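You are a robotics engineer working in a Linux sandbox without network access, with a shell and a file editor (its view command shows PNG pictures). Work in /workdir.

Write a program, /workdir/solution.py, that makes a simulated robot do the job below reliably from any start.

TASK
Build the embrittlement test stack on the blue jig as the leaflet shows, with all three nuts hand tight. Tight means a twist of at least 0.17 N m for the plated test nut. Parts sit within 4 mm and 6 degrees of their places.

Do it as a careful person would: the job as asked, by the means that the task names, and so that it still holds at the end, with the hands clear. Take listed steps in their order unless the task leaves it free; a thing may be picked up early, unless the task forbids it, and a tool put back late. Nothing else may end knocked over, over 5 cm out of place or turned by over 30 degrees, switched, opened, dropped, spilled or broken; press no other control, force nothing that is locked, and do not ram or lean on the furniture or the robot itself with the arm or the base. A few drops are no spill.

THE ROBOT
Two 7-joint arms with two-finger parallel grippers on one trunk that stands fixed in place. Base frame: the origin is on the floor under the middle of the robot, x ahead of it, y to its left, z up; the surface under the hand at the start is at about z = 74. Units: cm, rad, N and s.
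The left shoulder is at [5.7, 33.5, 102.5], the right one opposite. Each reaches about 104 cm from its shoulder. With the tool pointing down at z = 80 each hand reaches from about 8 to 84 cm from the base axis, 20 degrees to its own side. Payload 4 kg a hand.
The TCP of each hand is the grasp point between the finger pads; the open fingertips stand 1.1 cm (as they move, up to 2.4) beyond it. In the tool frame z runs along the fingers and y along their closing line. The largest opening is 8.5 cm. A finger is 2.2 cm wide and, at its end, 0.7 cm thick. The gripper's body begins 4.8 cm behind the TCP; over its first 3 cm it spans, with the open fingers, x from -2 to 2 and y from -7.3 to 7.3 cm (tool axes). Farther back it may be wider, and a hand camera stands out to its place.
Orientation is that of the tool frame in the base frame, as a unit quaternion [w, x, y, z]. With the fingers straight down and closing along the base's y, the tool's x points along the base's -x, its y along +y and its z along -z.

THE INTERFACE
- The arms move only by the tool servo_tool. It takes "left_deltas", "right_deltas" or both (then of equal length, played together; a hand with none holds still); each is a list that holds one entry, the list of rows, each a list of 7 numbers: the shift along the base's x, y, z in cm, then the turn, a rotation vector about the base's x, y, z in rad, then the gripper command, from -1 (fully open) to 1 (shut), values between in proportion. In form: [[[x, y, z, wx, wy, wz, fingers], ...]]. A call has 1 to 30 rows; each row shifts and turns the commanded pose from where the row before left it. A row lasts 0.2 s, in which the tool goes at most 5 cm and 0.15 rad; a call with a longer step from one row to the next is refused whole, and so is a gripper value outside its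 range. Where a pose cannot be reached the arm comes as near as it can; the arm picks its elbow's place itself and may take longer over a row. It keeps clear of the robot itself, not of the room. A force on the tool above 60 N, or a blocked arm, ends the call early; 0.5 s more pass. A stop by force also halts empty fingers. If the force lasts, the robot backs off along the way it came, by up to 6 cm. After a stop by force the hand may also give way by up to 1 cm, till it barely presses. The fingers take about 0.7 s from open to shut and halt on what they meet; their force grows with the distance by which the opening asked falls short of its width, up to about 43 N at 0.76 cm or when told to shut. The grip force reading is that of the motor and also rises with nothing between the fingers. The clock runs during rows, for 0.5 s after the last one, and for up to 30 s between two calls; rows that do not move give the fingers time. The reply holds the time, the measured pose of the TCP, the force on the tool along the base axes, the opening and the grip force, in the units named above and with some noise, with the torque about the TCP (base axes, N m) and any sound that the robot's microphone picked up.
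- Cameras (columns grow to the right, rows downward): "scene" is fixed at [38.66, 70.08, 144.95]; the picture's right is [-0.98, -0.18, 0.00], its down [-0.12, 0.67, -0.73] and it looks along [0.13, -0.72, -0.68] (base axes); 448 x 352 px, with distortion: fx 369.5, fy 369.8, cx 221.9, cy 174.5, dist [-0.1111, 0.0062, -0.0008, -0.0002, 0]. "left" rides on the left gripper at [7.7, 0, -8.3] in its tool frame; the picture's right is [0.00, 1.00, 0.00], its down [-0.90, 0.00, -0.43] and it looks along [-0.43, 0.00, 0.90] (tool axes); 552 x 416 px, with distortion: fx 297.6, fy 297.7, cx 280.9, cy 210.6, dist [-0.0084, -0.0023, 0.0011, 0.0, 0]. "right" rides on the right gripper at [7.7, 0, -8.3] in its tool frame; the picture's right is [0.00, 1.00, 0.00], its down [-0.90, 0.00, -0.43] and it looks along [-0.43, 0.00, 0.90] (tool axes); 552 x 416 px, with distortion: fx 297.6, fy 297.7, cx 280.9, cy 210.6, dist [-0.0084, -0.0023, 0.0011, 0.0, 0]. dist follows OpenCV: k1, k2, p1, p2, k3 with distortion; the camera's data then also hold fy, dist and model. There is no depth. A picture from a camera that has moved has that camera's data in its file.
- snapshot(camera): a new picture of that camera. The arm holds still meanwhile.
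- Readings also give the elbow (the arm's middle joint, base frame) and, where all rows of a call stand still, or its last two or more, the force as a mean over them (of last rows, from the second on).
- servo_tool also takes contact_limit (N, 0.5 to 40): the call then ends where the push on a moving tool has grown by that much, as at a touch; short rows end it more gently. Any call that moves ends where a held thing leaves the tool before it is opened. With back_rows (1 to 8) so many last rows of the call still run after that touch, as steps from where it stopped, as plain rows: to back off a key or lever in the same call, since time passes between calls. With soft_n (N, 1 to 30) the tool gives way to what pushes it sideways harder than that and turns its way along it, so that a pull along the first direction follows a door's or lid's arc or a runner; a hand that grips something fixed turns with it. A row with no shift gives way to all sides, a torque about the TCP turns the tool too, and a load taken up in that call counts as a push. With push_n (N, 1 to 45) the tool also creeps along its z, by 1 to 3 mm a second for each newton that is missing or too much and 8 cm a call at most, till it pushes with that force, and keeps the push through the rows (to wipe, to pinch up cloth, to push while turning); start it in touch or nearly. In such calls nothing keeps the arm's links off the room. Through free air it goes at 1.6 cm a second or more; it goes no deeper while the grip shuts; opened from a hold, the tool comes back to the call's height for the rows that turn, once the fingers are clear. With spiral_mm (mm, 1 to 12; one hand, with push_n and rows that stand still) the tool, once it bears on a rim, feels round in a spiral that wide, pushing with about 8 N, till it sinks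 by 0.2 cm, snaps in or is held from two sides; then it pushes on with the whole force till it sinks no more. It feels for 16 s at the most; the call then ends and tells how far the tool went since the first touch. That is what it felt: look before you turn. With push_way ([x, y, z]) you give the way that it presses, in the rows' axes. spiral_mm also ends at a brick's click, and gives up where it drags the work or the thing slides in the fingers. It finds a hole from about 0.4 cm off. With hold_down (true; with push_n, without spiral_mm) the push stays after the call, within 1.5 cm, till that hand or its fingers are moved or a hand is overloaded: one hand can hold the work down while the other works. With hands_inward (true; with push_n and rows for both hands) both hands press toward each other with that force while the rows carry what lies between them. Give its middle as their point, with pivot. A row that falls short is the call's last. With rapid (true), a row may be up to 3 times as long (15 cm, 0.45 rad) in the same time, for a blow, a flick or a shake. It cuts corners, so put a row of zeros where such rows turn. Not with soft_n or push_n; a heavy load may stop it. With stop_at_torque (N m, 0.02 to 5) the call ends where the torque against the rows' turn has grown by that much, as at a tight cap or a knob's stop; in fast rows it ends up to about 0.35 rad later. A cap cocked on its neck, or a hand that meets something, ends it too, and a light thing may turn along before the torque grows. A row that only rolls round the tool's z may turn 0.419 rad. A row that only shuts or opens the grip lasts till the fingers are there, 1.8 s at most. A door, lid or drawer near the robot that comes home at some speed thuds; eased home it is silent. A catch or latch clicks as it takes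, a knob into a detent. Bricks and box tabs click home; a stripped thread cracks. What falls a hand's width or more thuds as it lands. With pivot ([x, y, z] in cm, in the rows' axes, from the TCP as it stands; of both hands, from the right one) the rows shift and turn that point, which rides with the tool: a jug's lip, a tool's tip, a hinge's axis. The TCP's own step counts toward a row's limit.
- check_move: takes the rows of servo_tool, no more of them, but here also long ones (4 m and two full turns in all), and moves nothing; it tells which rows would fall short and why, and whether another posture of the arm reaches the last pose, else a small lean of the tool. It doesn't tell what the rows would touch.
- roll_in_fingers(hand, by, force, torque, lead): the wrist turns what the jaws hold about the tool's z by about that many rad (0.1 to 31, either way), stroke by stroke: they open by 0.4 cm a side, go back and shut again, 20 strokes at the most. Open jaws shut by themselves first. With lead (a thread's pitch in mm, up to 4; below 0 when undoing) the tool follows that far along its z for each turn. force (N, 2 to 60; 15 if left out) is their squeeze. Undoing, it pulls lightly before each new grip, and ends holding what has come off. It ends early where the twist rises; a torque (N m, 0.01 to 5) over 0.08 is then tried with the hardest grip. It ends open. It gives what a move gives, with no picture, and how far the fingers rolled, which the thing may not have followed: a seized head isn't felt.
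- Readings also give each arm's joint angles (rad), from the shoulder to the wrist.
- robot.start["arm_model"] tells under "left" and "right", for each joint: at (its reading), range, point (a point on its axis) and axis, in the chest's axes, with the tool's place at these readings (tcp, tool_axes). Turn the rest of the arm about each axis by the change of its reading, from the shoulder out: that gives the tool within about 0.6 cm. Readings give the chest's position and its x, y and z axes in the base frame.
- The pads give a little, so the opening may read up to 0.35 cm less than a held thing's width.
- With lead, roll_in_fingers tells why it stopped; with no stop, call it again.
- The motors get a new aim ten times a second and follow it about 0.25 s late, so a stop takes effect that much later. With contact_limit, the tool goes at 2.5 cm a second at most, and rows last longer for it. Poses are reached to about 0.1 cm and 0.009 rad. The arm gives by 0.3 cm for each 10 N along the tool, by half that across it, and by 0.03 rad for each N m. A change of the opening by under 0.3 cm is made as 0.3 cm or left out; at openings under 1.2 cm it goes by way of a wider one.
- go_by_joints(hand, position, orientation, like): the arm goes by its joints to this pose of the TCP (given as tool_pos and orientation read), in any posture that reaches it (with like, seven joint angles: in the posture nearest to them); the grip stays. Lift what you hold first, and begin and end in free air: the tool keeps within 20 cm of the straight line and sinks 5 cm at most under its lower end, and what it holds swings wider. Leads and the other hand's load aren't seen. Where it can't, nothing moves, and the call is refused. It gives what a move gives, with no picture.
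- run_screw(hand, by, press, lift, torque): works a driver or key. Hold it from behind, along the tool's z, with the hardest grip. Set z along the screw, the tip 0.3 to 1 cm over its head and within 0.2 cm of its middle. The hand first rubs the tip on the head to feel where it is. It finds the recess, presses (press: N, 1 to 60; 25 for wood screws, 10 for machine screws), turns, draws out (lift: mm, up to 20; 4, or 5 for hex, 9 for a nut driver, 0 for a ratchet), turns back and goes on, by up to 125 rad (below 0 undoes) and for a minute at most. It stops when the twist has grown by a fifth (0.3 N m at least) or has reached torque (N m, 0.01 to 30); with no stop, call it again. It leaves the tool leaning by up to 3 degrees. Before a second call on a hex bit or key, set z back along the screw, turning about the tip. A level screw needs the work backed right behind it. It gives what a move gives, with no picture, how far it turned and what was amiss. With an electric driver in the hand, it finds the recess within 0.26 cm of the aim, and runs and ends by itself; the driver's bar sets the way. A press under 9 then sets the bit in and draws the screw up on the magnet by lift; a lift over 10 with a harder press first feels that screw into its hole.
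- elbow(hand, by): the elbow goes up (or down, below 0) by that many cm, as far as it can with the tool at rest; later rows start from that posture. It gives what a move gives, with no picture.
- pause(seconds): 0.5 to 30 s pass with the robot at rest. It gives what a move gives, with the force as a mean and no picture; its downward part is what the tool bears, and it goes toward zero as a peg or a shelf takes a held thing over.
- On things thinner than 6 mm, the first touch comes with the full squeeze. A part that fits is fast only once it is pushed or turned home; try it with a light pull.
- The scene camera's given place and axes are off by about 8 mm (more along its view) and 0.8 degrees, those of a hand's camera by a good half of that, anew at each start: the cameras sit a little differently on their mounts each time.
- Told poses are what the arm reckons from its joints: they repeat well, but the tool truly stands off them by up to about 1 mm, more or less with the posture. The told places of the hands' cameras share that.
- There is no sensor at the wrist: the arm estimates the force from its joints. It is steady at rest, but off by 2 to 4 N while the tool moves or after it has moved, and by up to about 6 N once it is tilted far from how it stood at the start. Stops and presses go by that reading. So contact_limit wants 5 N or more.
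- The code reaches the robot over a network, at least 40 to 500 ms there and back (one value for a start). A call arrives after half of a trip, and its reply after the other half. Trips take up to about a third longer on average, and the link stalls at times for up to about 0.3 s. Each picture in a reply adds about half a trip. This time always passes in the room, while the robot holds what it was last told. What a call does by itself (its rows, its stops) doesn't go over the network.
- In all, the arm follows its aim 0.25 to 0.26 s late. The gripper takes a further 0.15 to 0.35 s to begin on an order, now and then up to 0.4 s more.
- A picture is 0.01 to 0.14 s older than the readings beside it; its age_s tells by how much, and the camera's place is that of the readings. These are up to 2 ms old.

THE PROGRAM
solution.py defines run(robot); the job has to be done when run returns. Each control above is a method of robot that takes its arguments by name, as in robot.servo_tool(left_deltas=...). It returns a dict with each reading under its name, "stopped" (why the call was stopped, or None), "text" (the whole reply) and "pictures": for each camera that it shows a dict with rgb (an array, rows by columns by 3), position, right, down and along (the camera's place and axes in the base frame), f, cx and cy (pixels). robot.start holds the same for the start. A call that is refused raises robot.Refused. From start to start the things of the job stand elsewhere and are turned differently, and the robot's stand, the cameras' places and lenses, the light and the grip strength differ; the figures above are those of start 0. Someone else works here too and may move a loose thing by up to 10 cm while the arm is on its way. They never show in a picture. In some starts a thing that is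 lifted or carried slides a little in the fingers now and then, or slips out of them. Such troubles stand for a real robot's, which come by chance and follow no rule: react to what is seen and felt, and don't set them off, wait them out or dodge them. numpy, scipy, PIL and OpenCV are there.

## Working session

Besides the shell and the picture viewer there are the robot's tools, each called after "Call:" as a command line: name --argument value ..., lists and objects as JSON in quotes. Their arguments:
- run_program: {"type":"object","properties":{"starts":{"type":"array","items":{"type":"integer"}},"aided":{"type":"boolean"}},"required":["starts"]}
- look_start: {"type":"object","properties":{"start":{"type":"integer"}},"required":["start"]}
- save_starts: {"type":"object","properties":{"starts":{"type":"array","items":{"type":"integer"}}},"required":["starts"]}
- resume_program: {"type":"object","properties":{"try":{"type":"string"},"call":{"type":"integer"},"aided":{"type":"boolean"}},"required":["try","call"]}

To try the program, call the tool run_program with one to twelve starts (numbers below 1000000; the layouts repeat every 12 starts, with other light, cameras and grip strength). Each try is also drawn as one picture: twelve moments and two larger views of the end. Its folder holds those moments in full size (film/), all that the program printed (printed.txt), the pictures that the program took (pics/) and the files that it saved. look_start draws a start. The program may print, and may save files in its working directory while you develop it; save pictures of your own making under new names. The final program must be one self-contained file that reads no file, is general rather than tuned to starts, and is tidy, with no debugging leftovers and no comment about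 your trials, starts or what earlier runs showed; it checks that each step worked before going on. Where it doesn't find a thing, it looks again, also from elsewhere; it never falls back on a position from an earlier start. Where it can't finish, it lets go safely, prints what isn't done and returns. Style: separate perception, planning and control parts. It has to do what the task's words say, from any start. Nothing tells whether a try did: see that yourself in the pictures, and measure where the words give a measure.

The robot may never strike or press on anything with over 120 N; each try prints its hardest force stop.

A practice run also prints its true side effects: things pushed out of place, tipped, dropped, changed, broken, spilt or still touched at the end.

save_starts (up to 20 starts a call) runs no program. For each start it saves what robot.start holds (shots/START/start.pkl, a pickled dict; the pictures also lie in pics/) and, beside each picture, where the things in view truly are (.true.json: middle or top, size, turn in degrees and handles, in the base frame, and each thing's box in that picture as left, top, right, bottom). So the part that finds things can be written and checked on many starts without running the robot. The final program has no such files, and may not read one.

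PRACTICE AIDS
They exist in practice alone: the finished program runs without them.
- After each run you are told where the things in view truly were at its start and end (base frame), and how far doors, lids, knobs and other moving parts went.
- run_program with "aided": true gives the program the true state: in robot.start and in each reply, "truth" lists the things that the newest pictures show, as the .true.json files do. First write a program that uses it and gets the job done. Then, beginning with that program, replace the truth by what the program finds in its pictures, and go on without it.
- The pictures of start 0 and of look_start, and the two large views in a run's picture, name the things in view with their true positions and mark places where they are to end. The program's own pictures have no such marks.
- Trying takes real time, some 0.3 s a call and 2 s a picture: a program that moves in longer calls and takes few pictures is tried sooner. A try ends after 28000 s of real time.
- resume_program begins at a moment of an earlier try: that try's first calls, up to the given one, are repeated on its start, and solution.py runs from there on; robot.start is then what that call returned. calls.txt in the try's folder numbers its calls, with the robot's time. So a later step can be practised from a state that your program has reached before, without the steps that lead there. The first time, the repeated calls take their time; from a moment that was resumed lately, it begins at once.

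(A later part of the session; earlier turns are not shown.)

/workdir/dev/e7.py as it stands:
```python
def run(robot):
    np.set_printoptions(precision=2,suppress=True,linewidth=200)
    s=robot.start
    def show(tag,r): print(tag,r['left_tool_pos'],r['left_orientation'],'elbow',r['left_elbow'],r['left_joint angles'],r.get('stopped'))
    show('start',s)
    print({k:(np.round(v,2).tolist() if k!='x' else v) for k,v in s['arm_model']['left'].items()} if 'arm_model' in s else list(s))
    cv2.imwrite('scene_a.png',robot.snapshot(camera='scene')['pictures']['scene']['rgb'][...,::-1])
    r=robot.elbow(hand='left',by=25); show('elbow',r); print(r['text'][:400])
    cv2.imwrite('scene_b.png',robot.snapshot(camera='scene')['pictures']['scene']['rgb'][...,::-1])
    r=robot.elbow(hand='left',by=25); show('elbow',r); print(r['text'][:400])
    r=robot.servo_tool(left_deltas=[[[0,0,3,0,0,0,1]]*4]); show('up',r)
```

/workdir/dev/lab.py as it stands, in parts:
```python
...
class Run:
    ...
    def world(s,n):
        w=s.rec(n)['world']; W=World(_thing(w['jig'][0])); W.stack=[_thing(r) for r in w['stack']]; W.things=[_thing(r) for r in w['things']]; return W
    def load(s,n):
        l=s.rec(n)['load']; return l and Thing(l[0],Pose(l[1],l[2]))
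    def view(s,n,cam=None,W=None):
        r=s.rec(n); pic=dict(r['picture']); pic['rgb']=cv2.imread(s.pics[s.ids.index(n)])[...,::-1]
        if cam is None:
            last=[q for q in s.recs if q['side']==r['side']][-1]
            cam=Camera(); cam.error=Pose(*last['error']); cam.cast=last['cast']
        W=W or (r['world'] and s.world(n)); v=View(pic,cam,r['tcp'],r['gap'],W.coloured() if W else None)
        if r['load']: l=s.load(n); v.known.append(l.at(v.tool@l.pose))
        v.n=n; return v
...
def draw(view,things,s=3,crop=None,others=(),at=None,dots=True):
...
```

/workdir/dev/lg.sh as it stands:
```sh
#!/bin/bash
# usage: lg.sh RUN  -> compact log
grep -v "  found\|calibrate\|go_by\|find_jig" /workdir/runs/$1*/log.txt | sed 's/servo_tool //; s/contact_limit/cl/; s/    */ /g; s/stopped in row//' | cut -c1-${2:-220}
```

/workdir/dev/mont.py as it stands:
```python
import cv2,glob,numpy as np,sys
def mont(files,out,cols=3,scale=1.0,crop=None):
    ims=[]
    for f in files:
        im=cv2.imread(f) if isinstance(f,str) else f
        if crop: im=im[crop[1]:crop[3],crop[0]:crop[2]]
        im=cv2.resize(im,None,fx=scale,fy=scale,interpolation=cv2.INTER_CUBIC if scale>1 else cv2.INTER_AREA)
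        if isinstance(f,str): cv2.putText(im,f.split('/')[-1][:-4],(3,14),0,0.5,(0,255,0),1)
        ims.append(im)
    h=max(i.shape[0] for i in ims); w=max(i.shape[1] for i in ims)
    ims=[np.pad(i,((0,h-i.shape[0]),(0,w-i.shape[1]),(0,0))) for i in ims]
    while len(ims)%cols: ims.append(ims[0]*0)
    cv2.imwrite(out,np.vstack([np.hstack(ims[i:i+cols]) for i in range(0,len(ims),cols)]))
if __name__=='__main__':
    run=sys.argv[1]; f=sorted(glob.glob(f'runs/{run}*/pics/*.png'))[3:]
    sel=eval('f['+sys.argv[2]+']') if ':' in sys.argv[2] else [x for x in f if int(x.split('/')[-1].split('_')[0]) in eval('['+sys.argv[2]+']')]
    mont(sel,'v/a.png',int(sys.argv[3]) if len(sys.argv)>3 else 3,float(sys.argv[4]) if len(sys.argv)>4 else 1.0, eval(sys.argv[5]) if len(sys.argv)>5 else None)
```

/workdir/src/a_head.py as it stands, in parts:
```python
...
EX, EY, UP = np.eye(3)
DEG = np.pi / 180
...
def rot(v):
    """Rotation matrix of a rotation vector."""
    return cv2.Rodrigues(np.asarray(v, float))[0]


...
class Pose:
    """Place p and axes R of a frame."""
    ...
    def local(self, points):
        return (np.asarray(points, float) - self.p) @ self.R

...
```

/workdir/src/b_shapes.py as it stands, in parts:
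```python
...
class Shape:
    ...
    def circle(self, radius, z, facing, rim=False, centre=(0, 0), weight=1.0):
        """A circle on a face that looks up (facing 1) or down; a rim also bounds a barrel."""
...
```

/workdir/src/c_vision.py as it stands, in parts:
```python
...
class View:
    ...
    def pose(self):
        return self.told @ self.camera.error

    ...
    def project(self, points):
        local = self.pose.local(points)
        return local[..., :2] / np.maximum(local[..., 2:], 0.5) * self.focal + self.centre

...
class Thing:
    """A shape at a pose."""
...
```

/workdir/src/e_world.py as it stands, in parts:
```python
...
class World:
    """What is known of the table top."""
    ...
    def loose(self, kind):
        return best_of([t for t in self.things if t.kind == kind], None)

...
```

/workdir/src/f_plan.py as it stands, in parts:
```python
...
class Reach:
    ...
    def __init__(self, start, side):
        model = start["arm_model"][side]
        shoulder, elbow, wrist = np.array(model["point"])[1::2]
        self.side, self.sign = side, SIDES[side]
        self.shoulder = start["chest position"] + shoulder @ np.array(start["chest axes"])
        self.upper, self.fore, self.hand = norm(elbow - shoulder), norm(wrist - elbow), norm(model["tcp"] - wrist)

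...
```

Call:
resume_program --try "runs/013_start12" --call 145 --aided true

```text
start 12: the program crashed; ended at 349 s after 0 calls; force stops 0; side effects: preload bolt1 is still touched; picture: runs/014_start12/film.png
truly, at the start (base frame, cm): hardened plate middle [69.5, 5.0, 76.3], turned -90.0 degrees; hardened plate middle [69.5, -15.0, 76.3], turned -90.0 degrees; plated test bolt middle [52.4, -8.1, 77.7], turned 179.0 degrees; spacer sleeve middle [75.0, 23.6, 76.2], turned 140.0 degrees; hardened washer middle [58.0, -20.5, 76.0], turned -90.0 degrees; plated test bolt middle [57.8, 32.2, 75.0], turned -63.0 degrees; spacer sleeve middle [67.5, 18.5, 76.2], turned 35.0 degrees; hardened washer middle [58.0, -27.0, 76.0], turned -90.0 degrees; plated test bolt middle [50.2, 26.0, 77.7], turned 162.0 degrees; spacer sleeve middle [44.0, 2.3, 75.2], turned -112.0 degrees; hardened washer middle [58.0, -33.5, 76.0], turned -90.0 degrees; plated test nut middle [74.2, -34.5, 75.7], turned -150.0 degrees; plated test nut middle [53.0, -31.4, 75.3], turned 103.0 degrees; plated test nut middle [67.2, -42.1, 74.7], turned 68.0 degrees; bolt jig middle [59.5, -5.0, 76.3], turned -90.0 degrees; beige kit board middle [66.5, -5.0, 75.0], turned -90.0 degrees
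truly, at the end (base frame, cm): hardened plate middle [69.5, 5.0, 76.3], turned -90.0 degrees; hardened plate middle [69.5, -15.0, 76.3], turned -90.0 degrees; plated test bolt middle [52.4, -8.1, 77.7], turned 179.0 degrees; spacer sleeve middle [75.0, 23.6, 76.2], turned 140.0 degrees; hardened washer middle [58.0, -20.5, 76.0], turned -90.0 degrees; plated test bolt middle [41.2, -10.5, 80.2], turned -88.0 degrees; spacer sleeve middle [67.5, 18.5, 76.2], turned 35.0 degrees; hardened washer middle [58.0, -27.0, 76.0], turned -90.0 degrees; plated test bolt middle [59.5, 0.5, 80.5], turned 151.0 degrees; spacer sleeve middle [44.0, 2.3, 75.2], turned -112.0 degrees; hardened washer middle [58.0, -33.5, 76.0], turned -90.0 degrees; plated test nut middle [74.2, -34.5, 75.7], turned -150.0 degrees; plated test nut middle [53.0, -31.4, 75.3], turned 104.0 degrees; plated test nut middle [67.2, -42.1, 74.7], turned 68.0 degrees; bolt jig middle [59.5, -5.0, 76.3], turned -90.0 degrees; beige kit board middle [66.5, -5.0, 75.0], turned -90.0 degrees
start [41.67, -8.56, 80.29] [0.455, 0.76, 0.461, -0.061] elbow [42.42, 39.42, 82.29] [-0.14, 2.086, -1.836, 2.265, 2.498, 1.372, -2.962] stopped in row 13 (left hand): the arm was blocked (upper arm on something outside); the commanded pose is now the measured one
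Traceback (most recent call last):
  File "solution.py", line 1946, in run
    print({k:(np.round(v,2).tolist() if k!='x' else v) for k,v in s['arm_model']['left'].items()} if 'arm_model' in s else list(s))
              ~~~~~~~~^^^^^
numpy._core._exceptions._UFuncOutputCastingError: Cannot cast ufunc 'multiply' output from dtype('float64') to dtype('bool') with casting rule 'same_kind'
```

```bash
cd /workdir && python3 - <<'E'
import pickle,numpy as np
np.set_printoptions(precision=3,suppress=True,linewidth=200)
s=pickle.load(open('shots/0/start.pkl','rb'))
for side in ('left','right'):
    m=s['arm_model'][side]
    for k,v in m.items():
        print(side,k,np.array(v).tolist() if not isinstance(v,(str,dict)) else v)
    print(s[side+'_elbow'])
E
head -c 1500 runs/013_start12/calls.txt; ls runs/013_start12/pics | head -5
```

```text
left at [-0.57299, 0.49218, -1.42995, 1.56416, 0.48764, 1.5118, 2.26963]
left range [[-3.05433, 3.05433], [-2.19911, 2.19911], [-3.05433, 3.05433], [0.03491, 2.53073], [-3.05433, 3.05433], [-2.04204, 2.04204], [-3.05433, 3.05433]]
left point [[6.0, 33.0, -12.84], [5.71, 33.45, 0.0], [13.72, 39.38, 18.54], [21.65, 44.39, 37.38], [34.64, 28.1, 36.42], [41.44, 20.01, 35.78], [41.41, 20.01, 19.03]]
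left axis [[0.0, 0.0, -1.0], [-0.5421, 0.8403, 0.0], [0.397, 0.2561, 0.8813], [0.6572, 0.591, -0.4678], [0.6433, -0.7633, -0.0605], [0.7646, 0.6445, -0.0002], [-0.0011, 0.001, -1.0]]
left slides [False, False, False, False, False, False, False]
left tcp [41.39, 20.03, 4.83]
left tool_axes [[-1.0, -0.0015, 0.0011], [-0.0015, 1.0, 0.001], [-0.0011, 0.001, -1.0]]
[21.71, 44.4, 139.9]
right at [-0.55152, 0.37333, -1.26257, 1.54339, 0.35657, 1.48493, 2.41955]
right range [[-3.05433, 3.05433], [-2.19911, 2.19911], [-3.05433, 3.05433], [0.03491, 2.53073], [-3.05433, 3.05433], [-2.04204, 2.04204], [-3.05433, 3.05433]]
right point [[6.0, -33.0, -12.84], [5.72, -33.46, 0.0], [11.92, -38.02, 19.59], [18.07, -41.58, 39.4], [33.29, -27.4, 37.85], [41.2, -20.42, 36.95], [41.2, -20.41, 20.2]]
right axis [[0.0, 0.0, 1.0], [0.524, 0.8517, 0.0], [-0.3106, 0.1911, -0.9311], [-0.5967, 0.7234, 0.3475], [-0.7482, -0.658, 0.0851], [-0.6604, 0.7509, -0.0003], [-0.0007, -0.0002, 1.0]]
right slides [False, False, False, False, False, False, False]
right tcp [41.21, -20.4, 6.0]
right tool_axes [[-1.0, 0.0008, -0.0007], [0.0008, 1.0, 0.0002], [0.0007, 0.0002, -1.0]]
[18.11, -41.61, 141.89]
1 4.7 s go_by_joints
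2 7.7 s go_by_joints
3 11.0 s servo_tool
4 11.2 s snapshot
5 14.0 s servo_tool
6 14.2 s snapshot
7 17.9 s servo_tool
8 18.1 s snapshot
9 22.2 s servo_tool
10 22.4 s snapshot
11 26.4 s servo_tool
12 26.6 s snapshot
13 33.5 s servo_tool
14 35.0 s servo_tool
15 35.2 s snapshot
16 37.8 s servo_tool
17 40.2 s servo_tool
18 41.7 s servo_tool
19 44.1 s servo_tool
20 44.3 s snapshot
21 47.7 s servo_tool
22 47.9 s snapshot
23 50.8 s servo_tool
24 51.0 s snapshot
25 53.7 s servo_tool
26 53.9 s snapshot
27 56.5 s servo_tool
28 56.8 s snapshot
29 59.9 s servo_tool
30 62.1 s go_by_joints
31 65.4 s servo_tool
32 65.6 s snapshot
33 69.2 s servo_tool
34 69.4 s snapshot
35 73.1 s servo_tool
36 73.3 s snapshot
37 76.9 s servo_tool
38 77.1 s snapshot
39 84.0 s servo_tool
40 85.3 s servo_tool
41 85.5 s snapshot
42 88.4 s servo_tool
43 91.0 s servo_tool
44 92.7 s servo_tool
45 95.1 s servo_tool
46 95.3 s snapshot
47 98.7 s servo_tool
48 98.9 s snapshot
49 101.9 s servo_tool
50 102.2 s snapshot
51 104.6 s servo_tool
52 104.8 s snapshot
53 107.7 s servo_tool
54 107.9 s snapshot
55 141.5 s servo_tool
56 144.4 s servo_tool
57 144.7 s snapshot
58 148.3 s servo_tool
59 148.6 s snapshot
60 151.0 s check_move
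61 155.2 s servo_tool
62 155.4 s snapshot
63 156.6 s servo_tool
64 159.2 s servo_tool
65 161.1 s servo_tool
66 162.6 s servo_tool
67 162.8 s check_move
68 166.8 s servo_tool
69 167.0 s snapshot
70 169.4 s servo_tool
71 171.8 s servo_tool
72 173.6 s servo_tool
73 174.9 s servo_to000_left.json
000_left.png
000_right.json
000_right.png
000_scene.json
```

```bash
cd /workdir && dev/lg.sh 013_start15 230 | sed -n 5,125p
```

```text
[53  108  263] hull 11978
[57  145  293] examine [46.33  2.41 77.74] ('bolt',) [55, 57] ['bolt[46.36  2.4  77.74] t0 y132 s1.05 e9.2 err[-0.04 -0. 0.04] tilt 0 yaw -167.0']
[59  149  296] grasp left bolt[46.36  2.4  77.74] t0 y132 s1.05 e9.2 tcp [46.36  2.4  81.52] lean 0 spin 35 open 3.4 w 1.6 slack 21.9 seat
[63  156  303] {'cl': 8.0} [46.38, 2.47, 81.56] gap 3.44 F [1.4, -1.1, 1.6]  
[65  160  306] picked gap 1.55 load [ 0.03 -0. 3.83] err[-0.1 0.04 -0.04] tilt 1 yaw -167.0
[68  162  310] in_hand 68 d [-0.11 -0.01 -0.  ] rot [ 0.05  1.01 -1.29] s0.95 err[ 0.04 -0. -0.04] tilt 1 yaw -149.0
[68  162  310] present seat [54.45  5.49 80.48] lean 0
[68  162  310] shift [ 0.01  0. -0.  ] err[-0.03 -0.01 -0.02] tilt 0 yaw -90.0
[70  167  319] {'cl': 8.0} [54.37, 5.49, 84.34] gap 1.55 F [-0.3, 0.9, 0.8]  7 (left hand): TOUCH 
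[70  167  319] insert True off [0.06 0.02 0.04] err[-0.05 -0.01 -0.12] tilt 0 yaw -150.0
[74  172  327] in_seat [74] ('d', array([-0.02,  0.  ,  0.04]), 's1.20') err[-0.05 -0.01 -0.02] tilt 0 yaw -150.0
[78  178  336] examine [43.05 31.59 77.74] ('bolt',) [76, 78] ['bolt[43.12 31.6  77.74] t0 y120 s1.06 e9.3 err[ 0.02 -0. 0.04] tilt 0 yaw 0.0']
[79  178  337] grasp left bolt[43.12 31.6  77.74] t0 y120 s1.06 e9.3 tcp [43.12 31.6  81.52] lean 0 spin 48 open 3.4 w 1.6 slack 35.3 seat
[83  187  343] {'cl': 8.0} [43.15, 31.67, 81.49] gap 3.41 F [0.0, -1.3, 1.9]  
[85  190  346] picked gap 1.55 load [ 0.07 -0. 3.77] err[-0. 0. -0.03] tilt 1 yaw 0.0
[87  193  351] {} [50.73, 10.62, 93.05] gap 0.0 F [-0.1, -0.3, 0.0]  14 (left hand): the held thing left the tool 
[87  193  351] MISHAP present the bolt slipped out of the left hand
[87  193  351] recover
[91  198  359] in_seat [89, 91] None err[-0.04 -5.51 -0.02] tilt 0 yaw -150.0
[91  198  359] in_seat [89, 91] None err[ -0.03 -11.01  -0.02] tilt 0 yaw -150.0
[95  204  369] find_fallen bolt [93, 95] ['bolt[78.98 33.46 77.72] t0 y90 s1.03 e11.1', 'bolt[44.47 16.59 74.85] t97 y179 s0.85 e8.4']
[95  204  369] examine [50.66 10.6  75.48] ('bolt', 25) [93, 95] ['bolt[78.98 33.46 77.72] t0 y90 s1.03 e11.1 err[-0.12 -0.04  0.02] tilt 0 yaw 29.0', 'bolt[44.47 16.59 74.85] t97 y179 s0.85 e8.4 err[ 0.07  0.09 -0.15] tilt 94 yaw
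[99  212  377] examine [44.47 16.59 74.85] ('bolt',) [97, 99] ['bolt[44.48 16.5  74.92] t95 y-174 s0.96 e11.0 err[ 0.08 -0. -0.08] tilt 94 yaw 94.0']
[102  219  385] grasp right bolt[44.48 16.5  74.92] t95 y-174 s0.96 e11.0 tcp [42.68 16.43 76.73] lean 45 spin 71 open 3.4 w 1.6 slack 22.1 DETOUR
[106  229  397] {'cl': 8.0} [42.77, 16.41, 76.71] gap 3.44 F [-0.5, 5.6, -0.1]  
[108  232  401] picked gap 1.55 load [0.05 0. 2.59] err[ 0.15  0.02 -0.09] tilt 94 yaw 94.0
[111  238  411] in_hand 111 d [-0.37 -0. 0.43] rot [-0.04  2.17 -0.09] s1.36 err[-0.12  0.08 -0.7 ] tilt 4 yaw 33.0
[111  238  411] present table [36.47 -6.04 77.73] lean 50
[113  242  416] {'cl': 7.0} [38.15, -6.97, 79.31] gap 1.55 F [-1.6, 0.7, -0.3]  9 (right hand): TOUCH 
[115  245  420] set_down True
[119  251  427] examine [36.47 -6.04 77.73] ('bolt',) [117, 119] ['bolt[36.57 -6.09 77.73] t0 y-147 s1.12 e9.9 err[-0.03  0.01  0.03] tilt 0 yaw 33.0']
[120  251  428] grasp right bolt[36.57 -6.09 77.73] t0 y-147 s1.12 e9.9 tcp [36.57 -6.09 81.51] lean 0 spin 39 open 3.4 w 1.6 slack 31.4 seat
[124  259  435] {'cl': 8.0} [36.61, -6.1, 81.48] gap 3.44 F [-0.8, 0.9, 1.4]  
[126  262  439] picked gap 1.55 load [0. 0. 3.76] err[-0.02  0.01  0.  ] tilt 0 yaw 33.0
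[129  265  447] in_hand 129 d [-0.01  0. -0.  ] rot [-0.07  0.26 -1.21] s1.10 err[-0.03 -0.04 -0.07] tilt 0 yaw 30.0
[129  265  447] present seat [54.46 -0.01 80.48] lean 0
[129  265  447] shift [-0.03 -0.02  0.  ] err[-0.07 -0.03 -0.02] tilt 0 yaw -90.0
[131  270  454] {'cl': 8.0} [54.48, 0.0, 84.27] gap 1.55 F [0.0, 2.4, 1.6]  7 (right hand): TOUCH 
[131  270  454] insert True off [ 0.03 -0. 0.03] err[-0.04 -0.01 -0.12] tilt 0 yaw 29.0
[135  275  459] in_seat [135] ('d', array([-0.03, -0.02,  0.15]), 's1.18') err[-0.04 -0.01 -0.02] tilt 0 yaw 29.0
[140  286  470] examine [78.98 33.46 77.72] ('bolt',) [138, 140] ['bolt[79.02 33.49 77.72] t0 y148 s1.07 e9.2 err[-0.08 -0.01  0.02] tilt 0 yaw 29.0']
[141  286  472] grasp left bolt[79.02 33.49 77.72] t0 y148 s1.07 e9.2 tcp [78.73 33.33 81.46] lean 15 spin 31 open 3.4 w 1.6 slack 7.5 seat
[145  296  481] {'cl': 8.0} [78.68, 33.36, 81.48] gap 3.44 F [0.6, -0.2, 2.8]  
[147  299  486] picked gap 1.55 load [ 0.59 -0. 3.74] err[-0.01  0.02 -0.01] tilt 1 yaw 29.0
[149  301  488] {} [78.69, 33.33, 91.99] gap 0.0 F [1.0, -0.2, -0.5]  4 (left hand): the held thing left the tool 
[149  301  488] MISHAP present the bolt slipped out of the left hand
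[149  301  488] recover
[153  306  500] find_fallen bolt [151, 153] ['bolt[82.33 28.17 75.16] t94 y-28 s0.72 e5.7']
[153  306  500] examine [79.03 33.5  75.48] ('bolt', 25) [151, 153] ['bolt[82.33 28.17 75.16] t94 y-28 s0.72 e5.7 err[-0.07  0.07 -0.14] tilt 93 yaw 31.0']
[157  322  521] examine [79.03 33.5  75.48] ('bolt', 31) [155, 157] ['bolt[82.32 28.09 75.19] t93 y-31 s0.91 e8.3 err[-0.08 -0.01 -0.11] tilt 93 yaw 31.0']
[161  335  536] find_fallen bolt [159, 161] ['bolt[82.31 28.08 75.35] t93 y-30 s0.75 e6.0']
[161  335  536] examine [82.32 28.09 75.19] ('bolt',) [159, 161] ['bolt[82.31 28.08 75.35] t93 y-30 s0.75 e6.0 err[-0.09 -0.02  0.05] tilt 93 yaw 31.0']
[162  335  542] grasp left bolt[82.31 28.08 75.35] t93 y-30 s0.75 e6.0 tcp [83.24 26.62 76.83] lean 37 spin 115 open 3.4 w 1.6 slack 6.0 DETOUR
[164  344  549] MISHAP pick the bolt is not to be seen where it was
[164  344  549] recover
[169  354  563] find_fallen bolt [167, 169] ['bolt[83.45 28.77 74.93] t98 y10 s0.71 e5.2']
[169  354  563] examine [82.31 28.08 75.35] ('bolt', 25) [167, 169] ['bolt[83.45 28.77 74.93] t98 y10 s0.71 e5.2 err[-0.05  0.17 -0.27] tilt 91 yaw 40.0']
[174  374  586] examine [82.31 28.08 75.35] ('bolt', 31) [171, 174] ['bolt[83.38 28.63 75.08] t92 y-47 s0.80 e6.7 err[-0.12  0.03 -0.12] tilt 91 yaw 40.0']
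[178  385  598] find_fallen bolt [176, 178] ['bolt[83.44 28.8  74.92] t97 y12 s0.77 e6.4']
[178  385  598] examine [83.38 28.63 75.08] ('bolt',) [176, 178] ['bolt[83.44 28.8  74.92] t97 y12 s0.77 e6.4 err[-0.06  0.2  -0.28] tilt 91 yaw 40.0']
[179  385  600] grasp left bolt[83.44 28.8  74.92] t97 y12 s0.77 e6.4 tcp [83.46 28.79 76.87] lean 33 spin 126 open 3.4 w 1.6 slack 7.3 DETOUR
[183  396  607] {'cl': 8.0} [83.49, 28.7, 78.37] gap 3.35 F [-0.2, 0.1, 0.1]  8 (left hand): TOUCH 
[183  396  607] MISHAP pick the fingers met something beside the bolt
[183  396  607] recover
[188  406  626] find_fallen bolt [186, 188] ['bolt[83.52 28.77 74.9 ] t96 y70 s0.69 e5.0']
[188  406  626] examine [83.44 28.8  74.92] ('bolt', 25) [186, 188] ['bolt[83.52 28.77 74.9 ] t96 y70 s0.69 e5.0 err[ 0.02  0.17 -0.3 ] tilt 91 yaw 40.0']
[192  421  643] examine [83.44 28.8  74.92] ('bolt', 31) [190, 192] ['bolt[83.45 28.59 75.07] t91 y-49 s0.92 e8.8 err[-0.05 -0.01 -0.13] tilt 91 yaw 40.0']
[196  433  658] find_fallen bolt [194, 196] ['bolt[83.4  28.51 75.22] t91 y-51 s0.72 e5.6']
[196  433  658] examine [83.45 28.59 75.07] ('bolt',) [194, 196] ['bolt[83.4  28.51 75.22] t91 y-51 s0.72 e5.6 err[-0.1  -0.09  0.02] tilt 91 yaw 40.0']
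[197  433  662] grasp left bolt[83.4  28.51 75.22] t91 y-51 s0.72 e5.6 tcp [84.57 27.04 76.89] lean 29 spin 304 open 3.4 w 1.6 slack 4.4 DETOUR
[202  449  673] {'cl': 8.0} [84.71, 27.11, 79.45] gap 3.44 F [-0.6, -0.2, 0.7]  5 (left hand): TOUCH 
[202  449  673] MISHAP pick the fingers met something beside the bolt
[202  449  673] recover
[207  458  684] examine [83.4  28.51 75.22] ('bolt', 25) [205, 207] ['bolt[83.45 28.57 75.11] t91 y9 s0.85 e7.9 err[-0.15 -0.03 -0.09] tilt 91 yaw 41.0']
[211  467  700] find_fallen bolt [209, 211] ['bolt[83.44 28.54 75.21] t91 y9 s0.72 e5.7']
[211  467  700] examine [83.45 28.57 75.11] ('bolt',) [209, 211] ['bolt[83.44 28.54 75.21] t91 y9 s0.72 e5.7 err[-0.16 -0.06  0.01] tilt 91 yaw 41.0']
[212  467  703] grasp left bolt[83.44 28.54 75.21] t91 y9 s0.72 e5.7 tcp [84.52 27.23 76.81] lean 39 spin 122 open 3.4 w 1.6 slack 7.1 DETOUR
[216  479  708] {'cl': 8.0} [84.65, 27.32, 78.96] gap 3.35 F [-0.8, 0.0, 0.2]  5 (left hand): TOUCH 
[216  479  708] MISHAP pick the fingers met something beside the bolt
[216  479  708] recover
[221  491  727] find_fallen bolt [219, 221] ['bolt[83.62 28.92 74.75] t98 y14 s0.76 e6.1']
[221  491  727] examine [83.44 28.54 75.21] ('bolt', 25) [219, 221] ['bolt[83.62 28.92 74.75] t98 y14 s0.76 e6.1 err[ 0.02  0.32 -0.45] tilt 91 yaw 42.0']
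[225  505  743] examine [83.44 28.54 75.21] ('bolt', 31) [223, 225] ['bolt[83.45 28.62 75.1 ] t92 y-49 s0.91 e8.7 err[-0.15  0.02 -0.1 ] tilt 91 yaw 42.0']
[229  516  761] find_fallen bolt [227, 229] ['bolt[83.46 28.54 75.21] t91 y-50 s0.77 e6.7']
[229  516  761] examine [83.45 28.62 75.1 ] ('bolt',) [227, 229] ['bolt[83.46 28.54 75.21] t91 y-50 s0.77 e6.7 err[-0.14 -0.06  0.01] tilt 91 yaw 42.0']
[230  516  764] grasp left bolt[83.46 28.54 75.21] t91 y-50 s0.77 e6.7 tcp [82.32 29.89 76.89] lean 19 spin 307 open 3.4 w 1.6 slack 3.8 DETOUR
[235  533  773] {'cl': 8.0} [82.41, 29.89, 76.81] gap 3.35 F [0.3, 0.4, 1.6]  
[237  536  776] {} [82.41, 29.89, 79.31] gap 0.0 F [-0.1, 0.8, -0.6]  4 (left hand): the held thing left the tool 
[237  536  776] MISHAP pick the bolt slipped out of the left hand
[237  536  776] recover
[242  544  790] examine [83.55 28.56 75.48] ('bolt', 25) [240, 242] ['bolt[84.08 28.33 75.1 ] t92 y-51 s0.88 e8.2 err[-0.12  0.03 -0.1 ] tilt 91 yaw 41.0']
[246  554  805] find_fallen bolt [244, 246] ['bolt[84.25 28.6  74.76] t97 y14 s0.71 e5.2']
[246  554  805] examine [84.08 28.33 75.1 ] ('bolt',) [244, 246] ['bolt[84.25 28.6  74.76] t97 y14 s0.71 e5.2 err[ 0.05  0.3  -0.44] tilt 91 yaw 41.0']
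[247  554  811] grasp left bolt[84.25 28.6  74.76] t97 y14 s0.71 e5.2 tcp [82.96 29.94 76.9 ] lean 23 spin 309 open 3.4 w 1.6 slack 5.1 DETOUR
[252  573  821] {'cl': 8.0} [83.06, 29.7, 76.91] gap 3.35 F [-1.2, 0.4, 1.6]  
[254  576  824] picked gap 1.55 load [-0.88 -0. 2.7 ] err[ 0.06 -0.07 -0.38] tilt 91 yaw 42.0
[258  588  843] in_hand 258 d [-0.2  -0.01 -0.24] rot [-0.03 -4.23  0.3 ] s0.88 err[ 0.18  0.12 -0.04] tilt 90 yaw 120.0
[260  591  847] {} [34.81, -10.07, 85.05] gap 0.0 F [0.6, 0.1, 2.2]  10 (left hand): the held thing left the tool 
[260  591  847] MISHAP present the bolt slipped out of the left hand
[260  591  847] recover
[266  603  865] find_fallen bolt [264, 266] ['bolt[37.67 -9.16 74.98] t93 y14 s0.77 e6.7']
[266  603  865] examine [36.49 -9.11 75.48] ('bolt', 25) [264, 266] ['bolt[37.67 -9.16 74.98] t93 y14 s0.77 e6.7 err[-0.03 -0.16 -0.02] tilt 94 yaw -165.0']
[271  617  877] examine [36.49 -9.11 75.48] ('bolt', 31) [268, 271] ['bolt[37.71 -9.17 75.  ] t93 y10 s0.85 e7.7 err[ 0.01 -0.17 -0.  ] tilt 94 yaw -165.0']
[275  624  884] examine [37.71 -9.17 75.  ] ('bolt',) [273, 275] ['bolt[37.65 -9.1  75.01] t93 y13 s0.91 e9.3 err[-0.05 -0.1 0.01] tilt 94 yaw -165.0']
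[278  630  893] grasp left bolt[37.65 -9.1  75.01] t93 y13 s0.91 e9.3 tcp [40.92 -8.31 76.76] lean 43 spin 47 open 3.4 w 1.6 slack 7.1 DETOUR
[282  638  902] {'cl': 8.0} [41.01, -8.29, 76.76] gap 3.41 F [-2.3, -1.0, 3.2]  
[284  641  905] picked gap 1.55 load [1.28 0. 3.62] err[ 0.01 -0.02  0.03] tilt 94 yaw -169.0
[287  647  915] in_hand 287 d [ 0.01  0.02 -0.  ] rot [ 0. -0.26  0.23] s0.84 err[0.01 0.04 0.04] tilt 1 yaw 0.0
[287  647  915] present table [36.47 -6.04 77.73] lean 50
[289  650  920] {'cl': 7.0} [34.5, -6.1, 81.06] gap 1.55 F [-0.2, 1.7, 2.4]  7 (left hand): TOUCH 
[291  653  923] set_down True
[295  660  929] examine [36.47 -6.04 77.73] ('bolt',) [293, 295] ['bolt[36.4  -6.05 77.73] t0 y2 s1.00 e8.3 err[0. 0.05 0.03] tilt 0 yaw 1.0']
[298  667  935] grasp right bolt[36.4  -6.05 77.73] t0 y2 s1.00 e8.3 tcp [36.4  -6.05 81.51] lean 0 spin 41 open 3.4 w 1.6 slack 31.5 seat
[302  674  940] {'cl': 8.0} [36.39, -6.15, 81.57] gap 3.35 F [-0.5, -0.5, 1.8]  
[304  677  943] picked gap 1.55 load [-0.01  0. 3.83] err[-0.01  0. -0.07] tilt 0 yaw 1.0
[307  680  950] in_hand 307 d [-0.03  0.01 -0.  ] rot [ -0.06 0.11 -58.08] s1.05 err[-0.01 -0.04 -0.04] tilt 1 yaw -31.0
[307  680  950] present seat [54.47 -5.51 80.48] lean 0
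[307  680  950] shift [-0.06 -0.02  0.  ] err[-0.1  -0.03 -0.02] tilt 0 yaw -90.0
[309  685  958] {'cl': 8.0} [54.47, -5.5, 84.34] gap 1.55 F [-0.8, 0.9, 1.5]  7 (right hand): TOUCH 
[309  685  958] insert True off [ 0. -0.03  0.03] err[-0.03 -0.01 -0.02] tilt 0 yaw -89.0
[313  690  964] in_seat [313] ('d', array([-0.02, -0.01,  0.01]), 's1.29') err[-0.03 -0.01 -0.02] tilt 0 yaw -89.0
```

```bash
cd /workdir && cat > dev/t21.py <<'E'
from lab import *
R=Run('013_start15')
print([n for n in R.ids if 150<n<260])
ims=[]
for n in (157,159,164,178,181,200):
    v=R.view(n); W=R.world(n); im=draw(v,W.loose('bolt')[:1],1)
    uv=v.project(W.leaflet); ok=v.pose.local(W.leaflet)[:,2]>3
    for u in uv[ok]: cv2.circle(im,tuple(int(x) for x in u),1,(0,255,0),-1)
    ims.append(im)
mont(ims,'/workdir/v/a.png',3)
E
cd dev && python3 t21.py
```

```text
[151, 153, 155, 157, 159, 161, 164, 167, 169, 171, 174, 176, 178, 181, 186, 188, 190, 192, 194, 196, 200, 205, 207, 209, 211, 214, 219, 221, 223, 225, 227, 229, 233, 240, 242, 244, 246, 250, 258]
```

View /workdir/v/a.png

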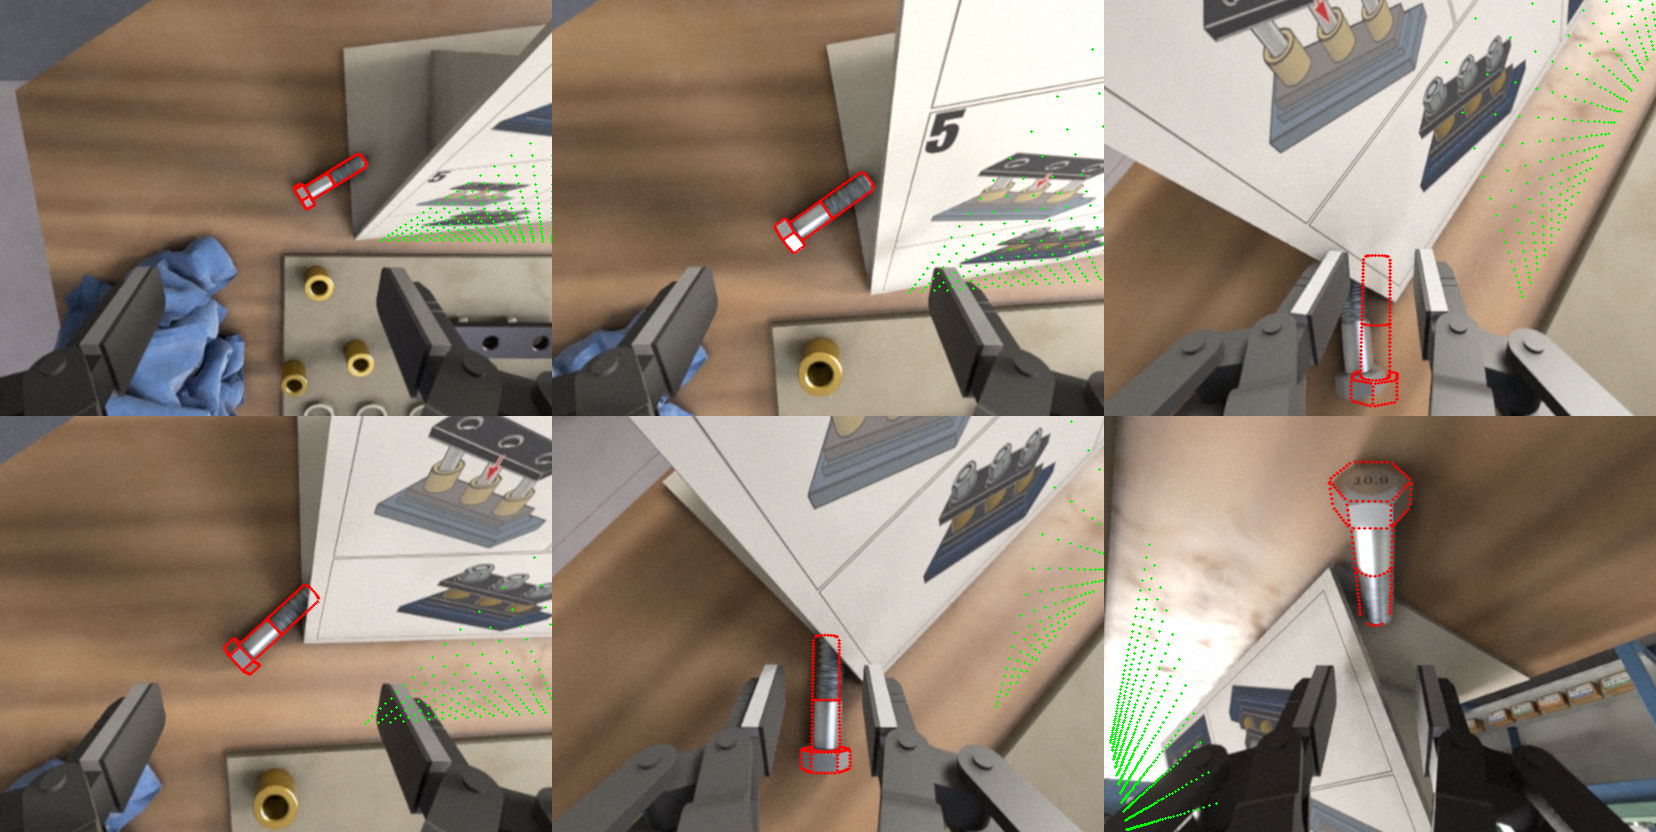

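```bash
cd /workdir && cat > dev/t22.py <<'E'
from lab import *
import json
ims=[]
for s in range(12):
    st=pickle.load(open(f'/workdir/shots/{s}/start.pkl','rb')); pic=st['pictures']['scene']
    tr=json.load(open(glob.glob(f'/workdir/shots/{s}/pics/*scene.true.json')[0]))
    tr=tr if isinstance(tr,list) else tr.get('things',tr)
    j=[t for t in tr if t['name']=='bolt jig'][0]
    W=World(Thing('jig',Pose(j['centre'],rot(UP*j['yaw']*DEG))))
    K=np.array([[pic['f'],0,pic['cx']],[0,pic['fy'],pic['cy']],[0,0,1]]); Rm=np.array([pic[k] for k in('right','down','along')])
    def pr(P): return cv2.projectPoints((np.array(P,float)-pic['position'])@Rm.T,np.zeros(3),np.zeros(3),K,np.array(pic['dist'],float))[0][:,0]
    im=cv2.resize(pic['rgb'][...,::-1],None,fx=1.5,fy=1.5)
    for P,c in ((W.board.pose([[-22,13.9,-.5],[22,13.9,-.5],[22,13.9+14.4,23.5],[-22,13.9+14.4,23.5]]),(0,255,0)),(W.board.pose([[-33,-12.5,.5],[33,-12.5,.5],[33,12.5,.5],[-33,12.5,.5]]),(0,0,255))):
        cv2.polylines(im,[np.int32(pr(P)*1.5)],True,c,1,cv2.LINE_AA)
    cv2.putText(im,str(s),(10,30),0,1,(255,255,0),2); ims.append(im)
mont(ims,'/workdir/v/a.png',4)
E
cd dev && python3 t22.py
```

```text
(no output)
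```

View /workdir/v/a.png

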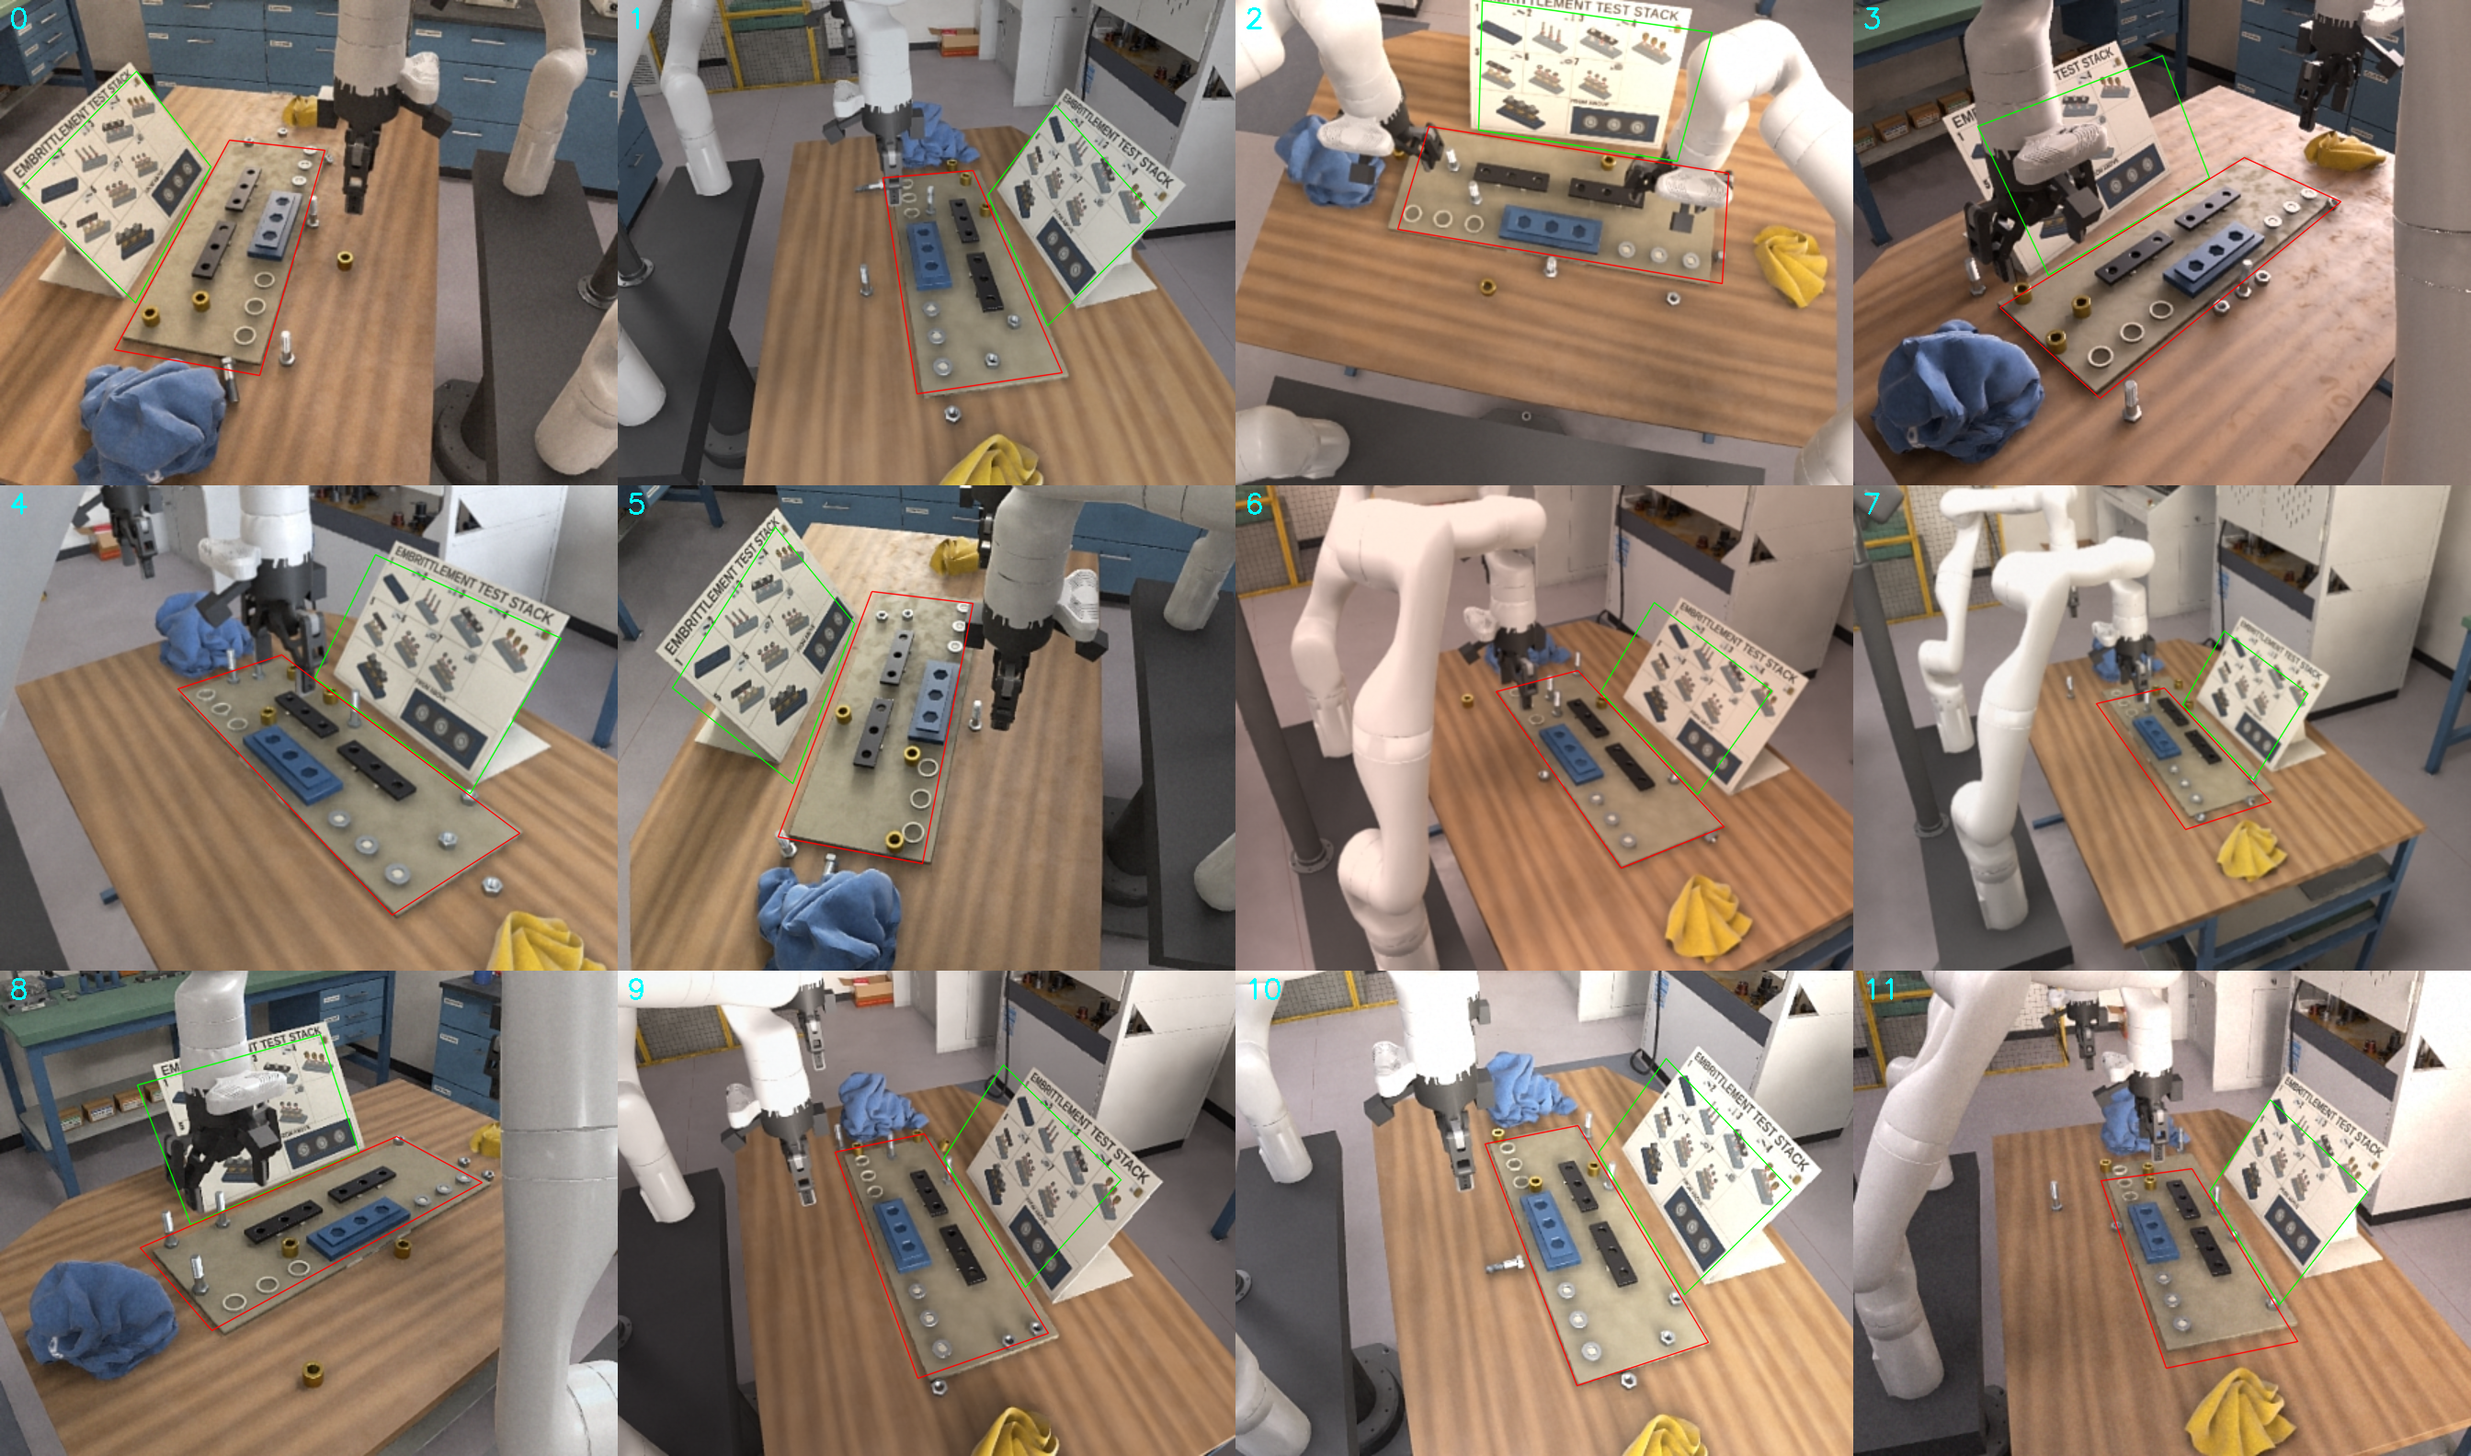

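```bash
cd /workdir && cat > dev/t23.py <<'E'
from lab import *
R=Run('013_start15')
ims=[]
for n in R.ids[1:21]:
    v=R.view(n); im=np.ascontiguousarray(v.rgb[...,::-1]); cv2.putText(im,str(n),(10,30),0,1,(255,255,0),2)
    ims.append(im)
mont(ims,'/workdir/v/a.png',5)
E
cd dev && python3 t23.py
```

```text
(no output)
```

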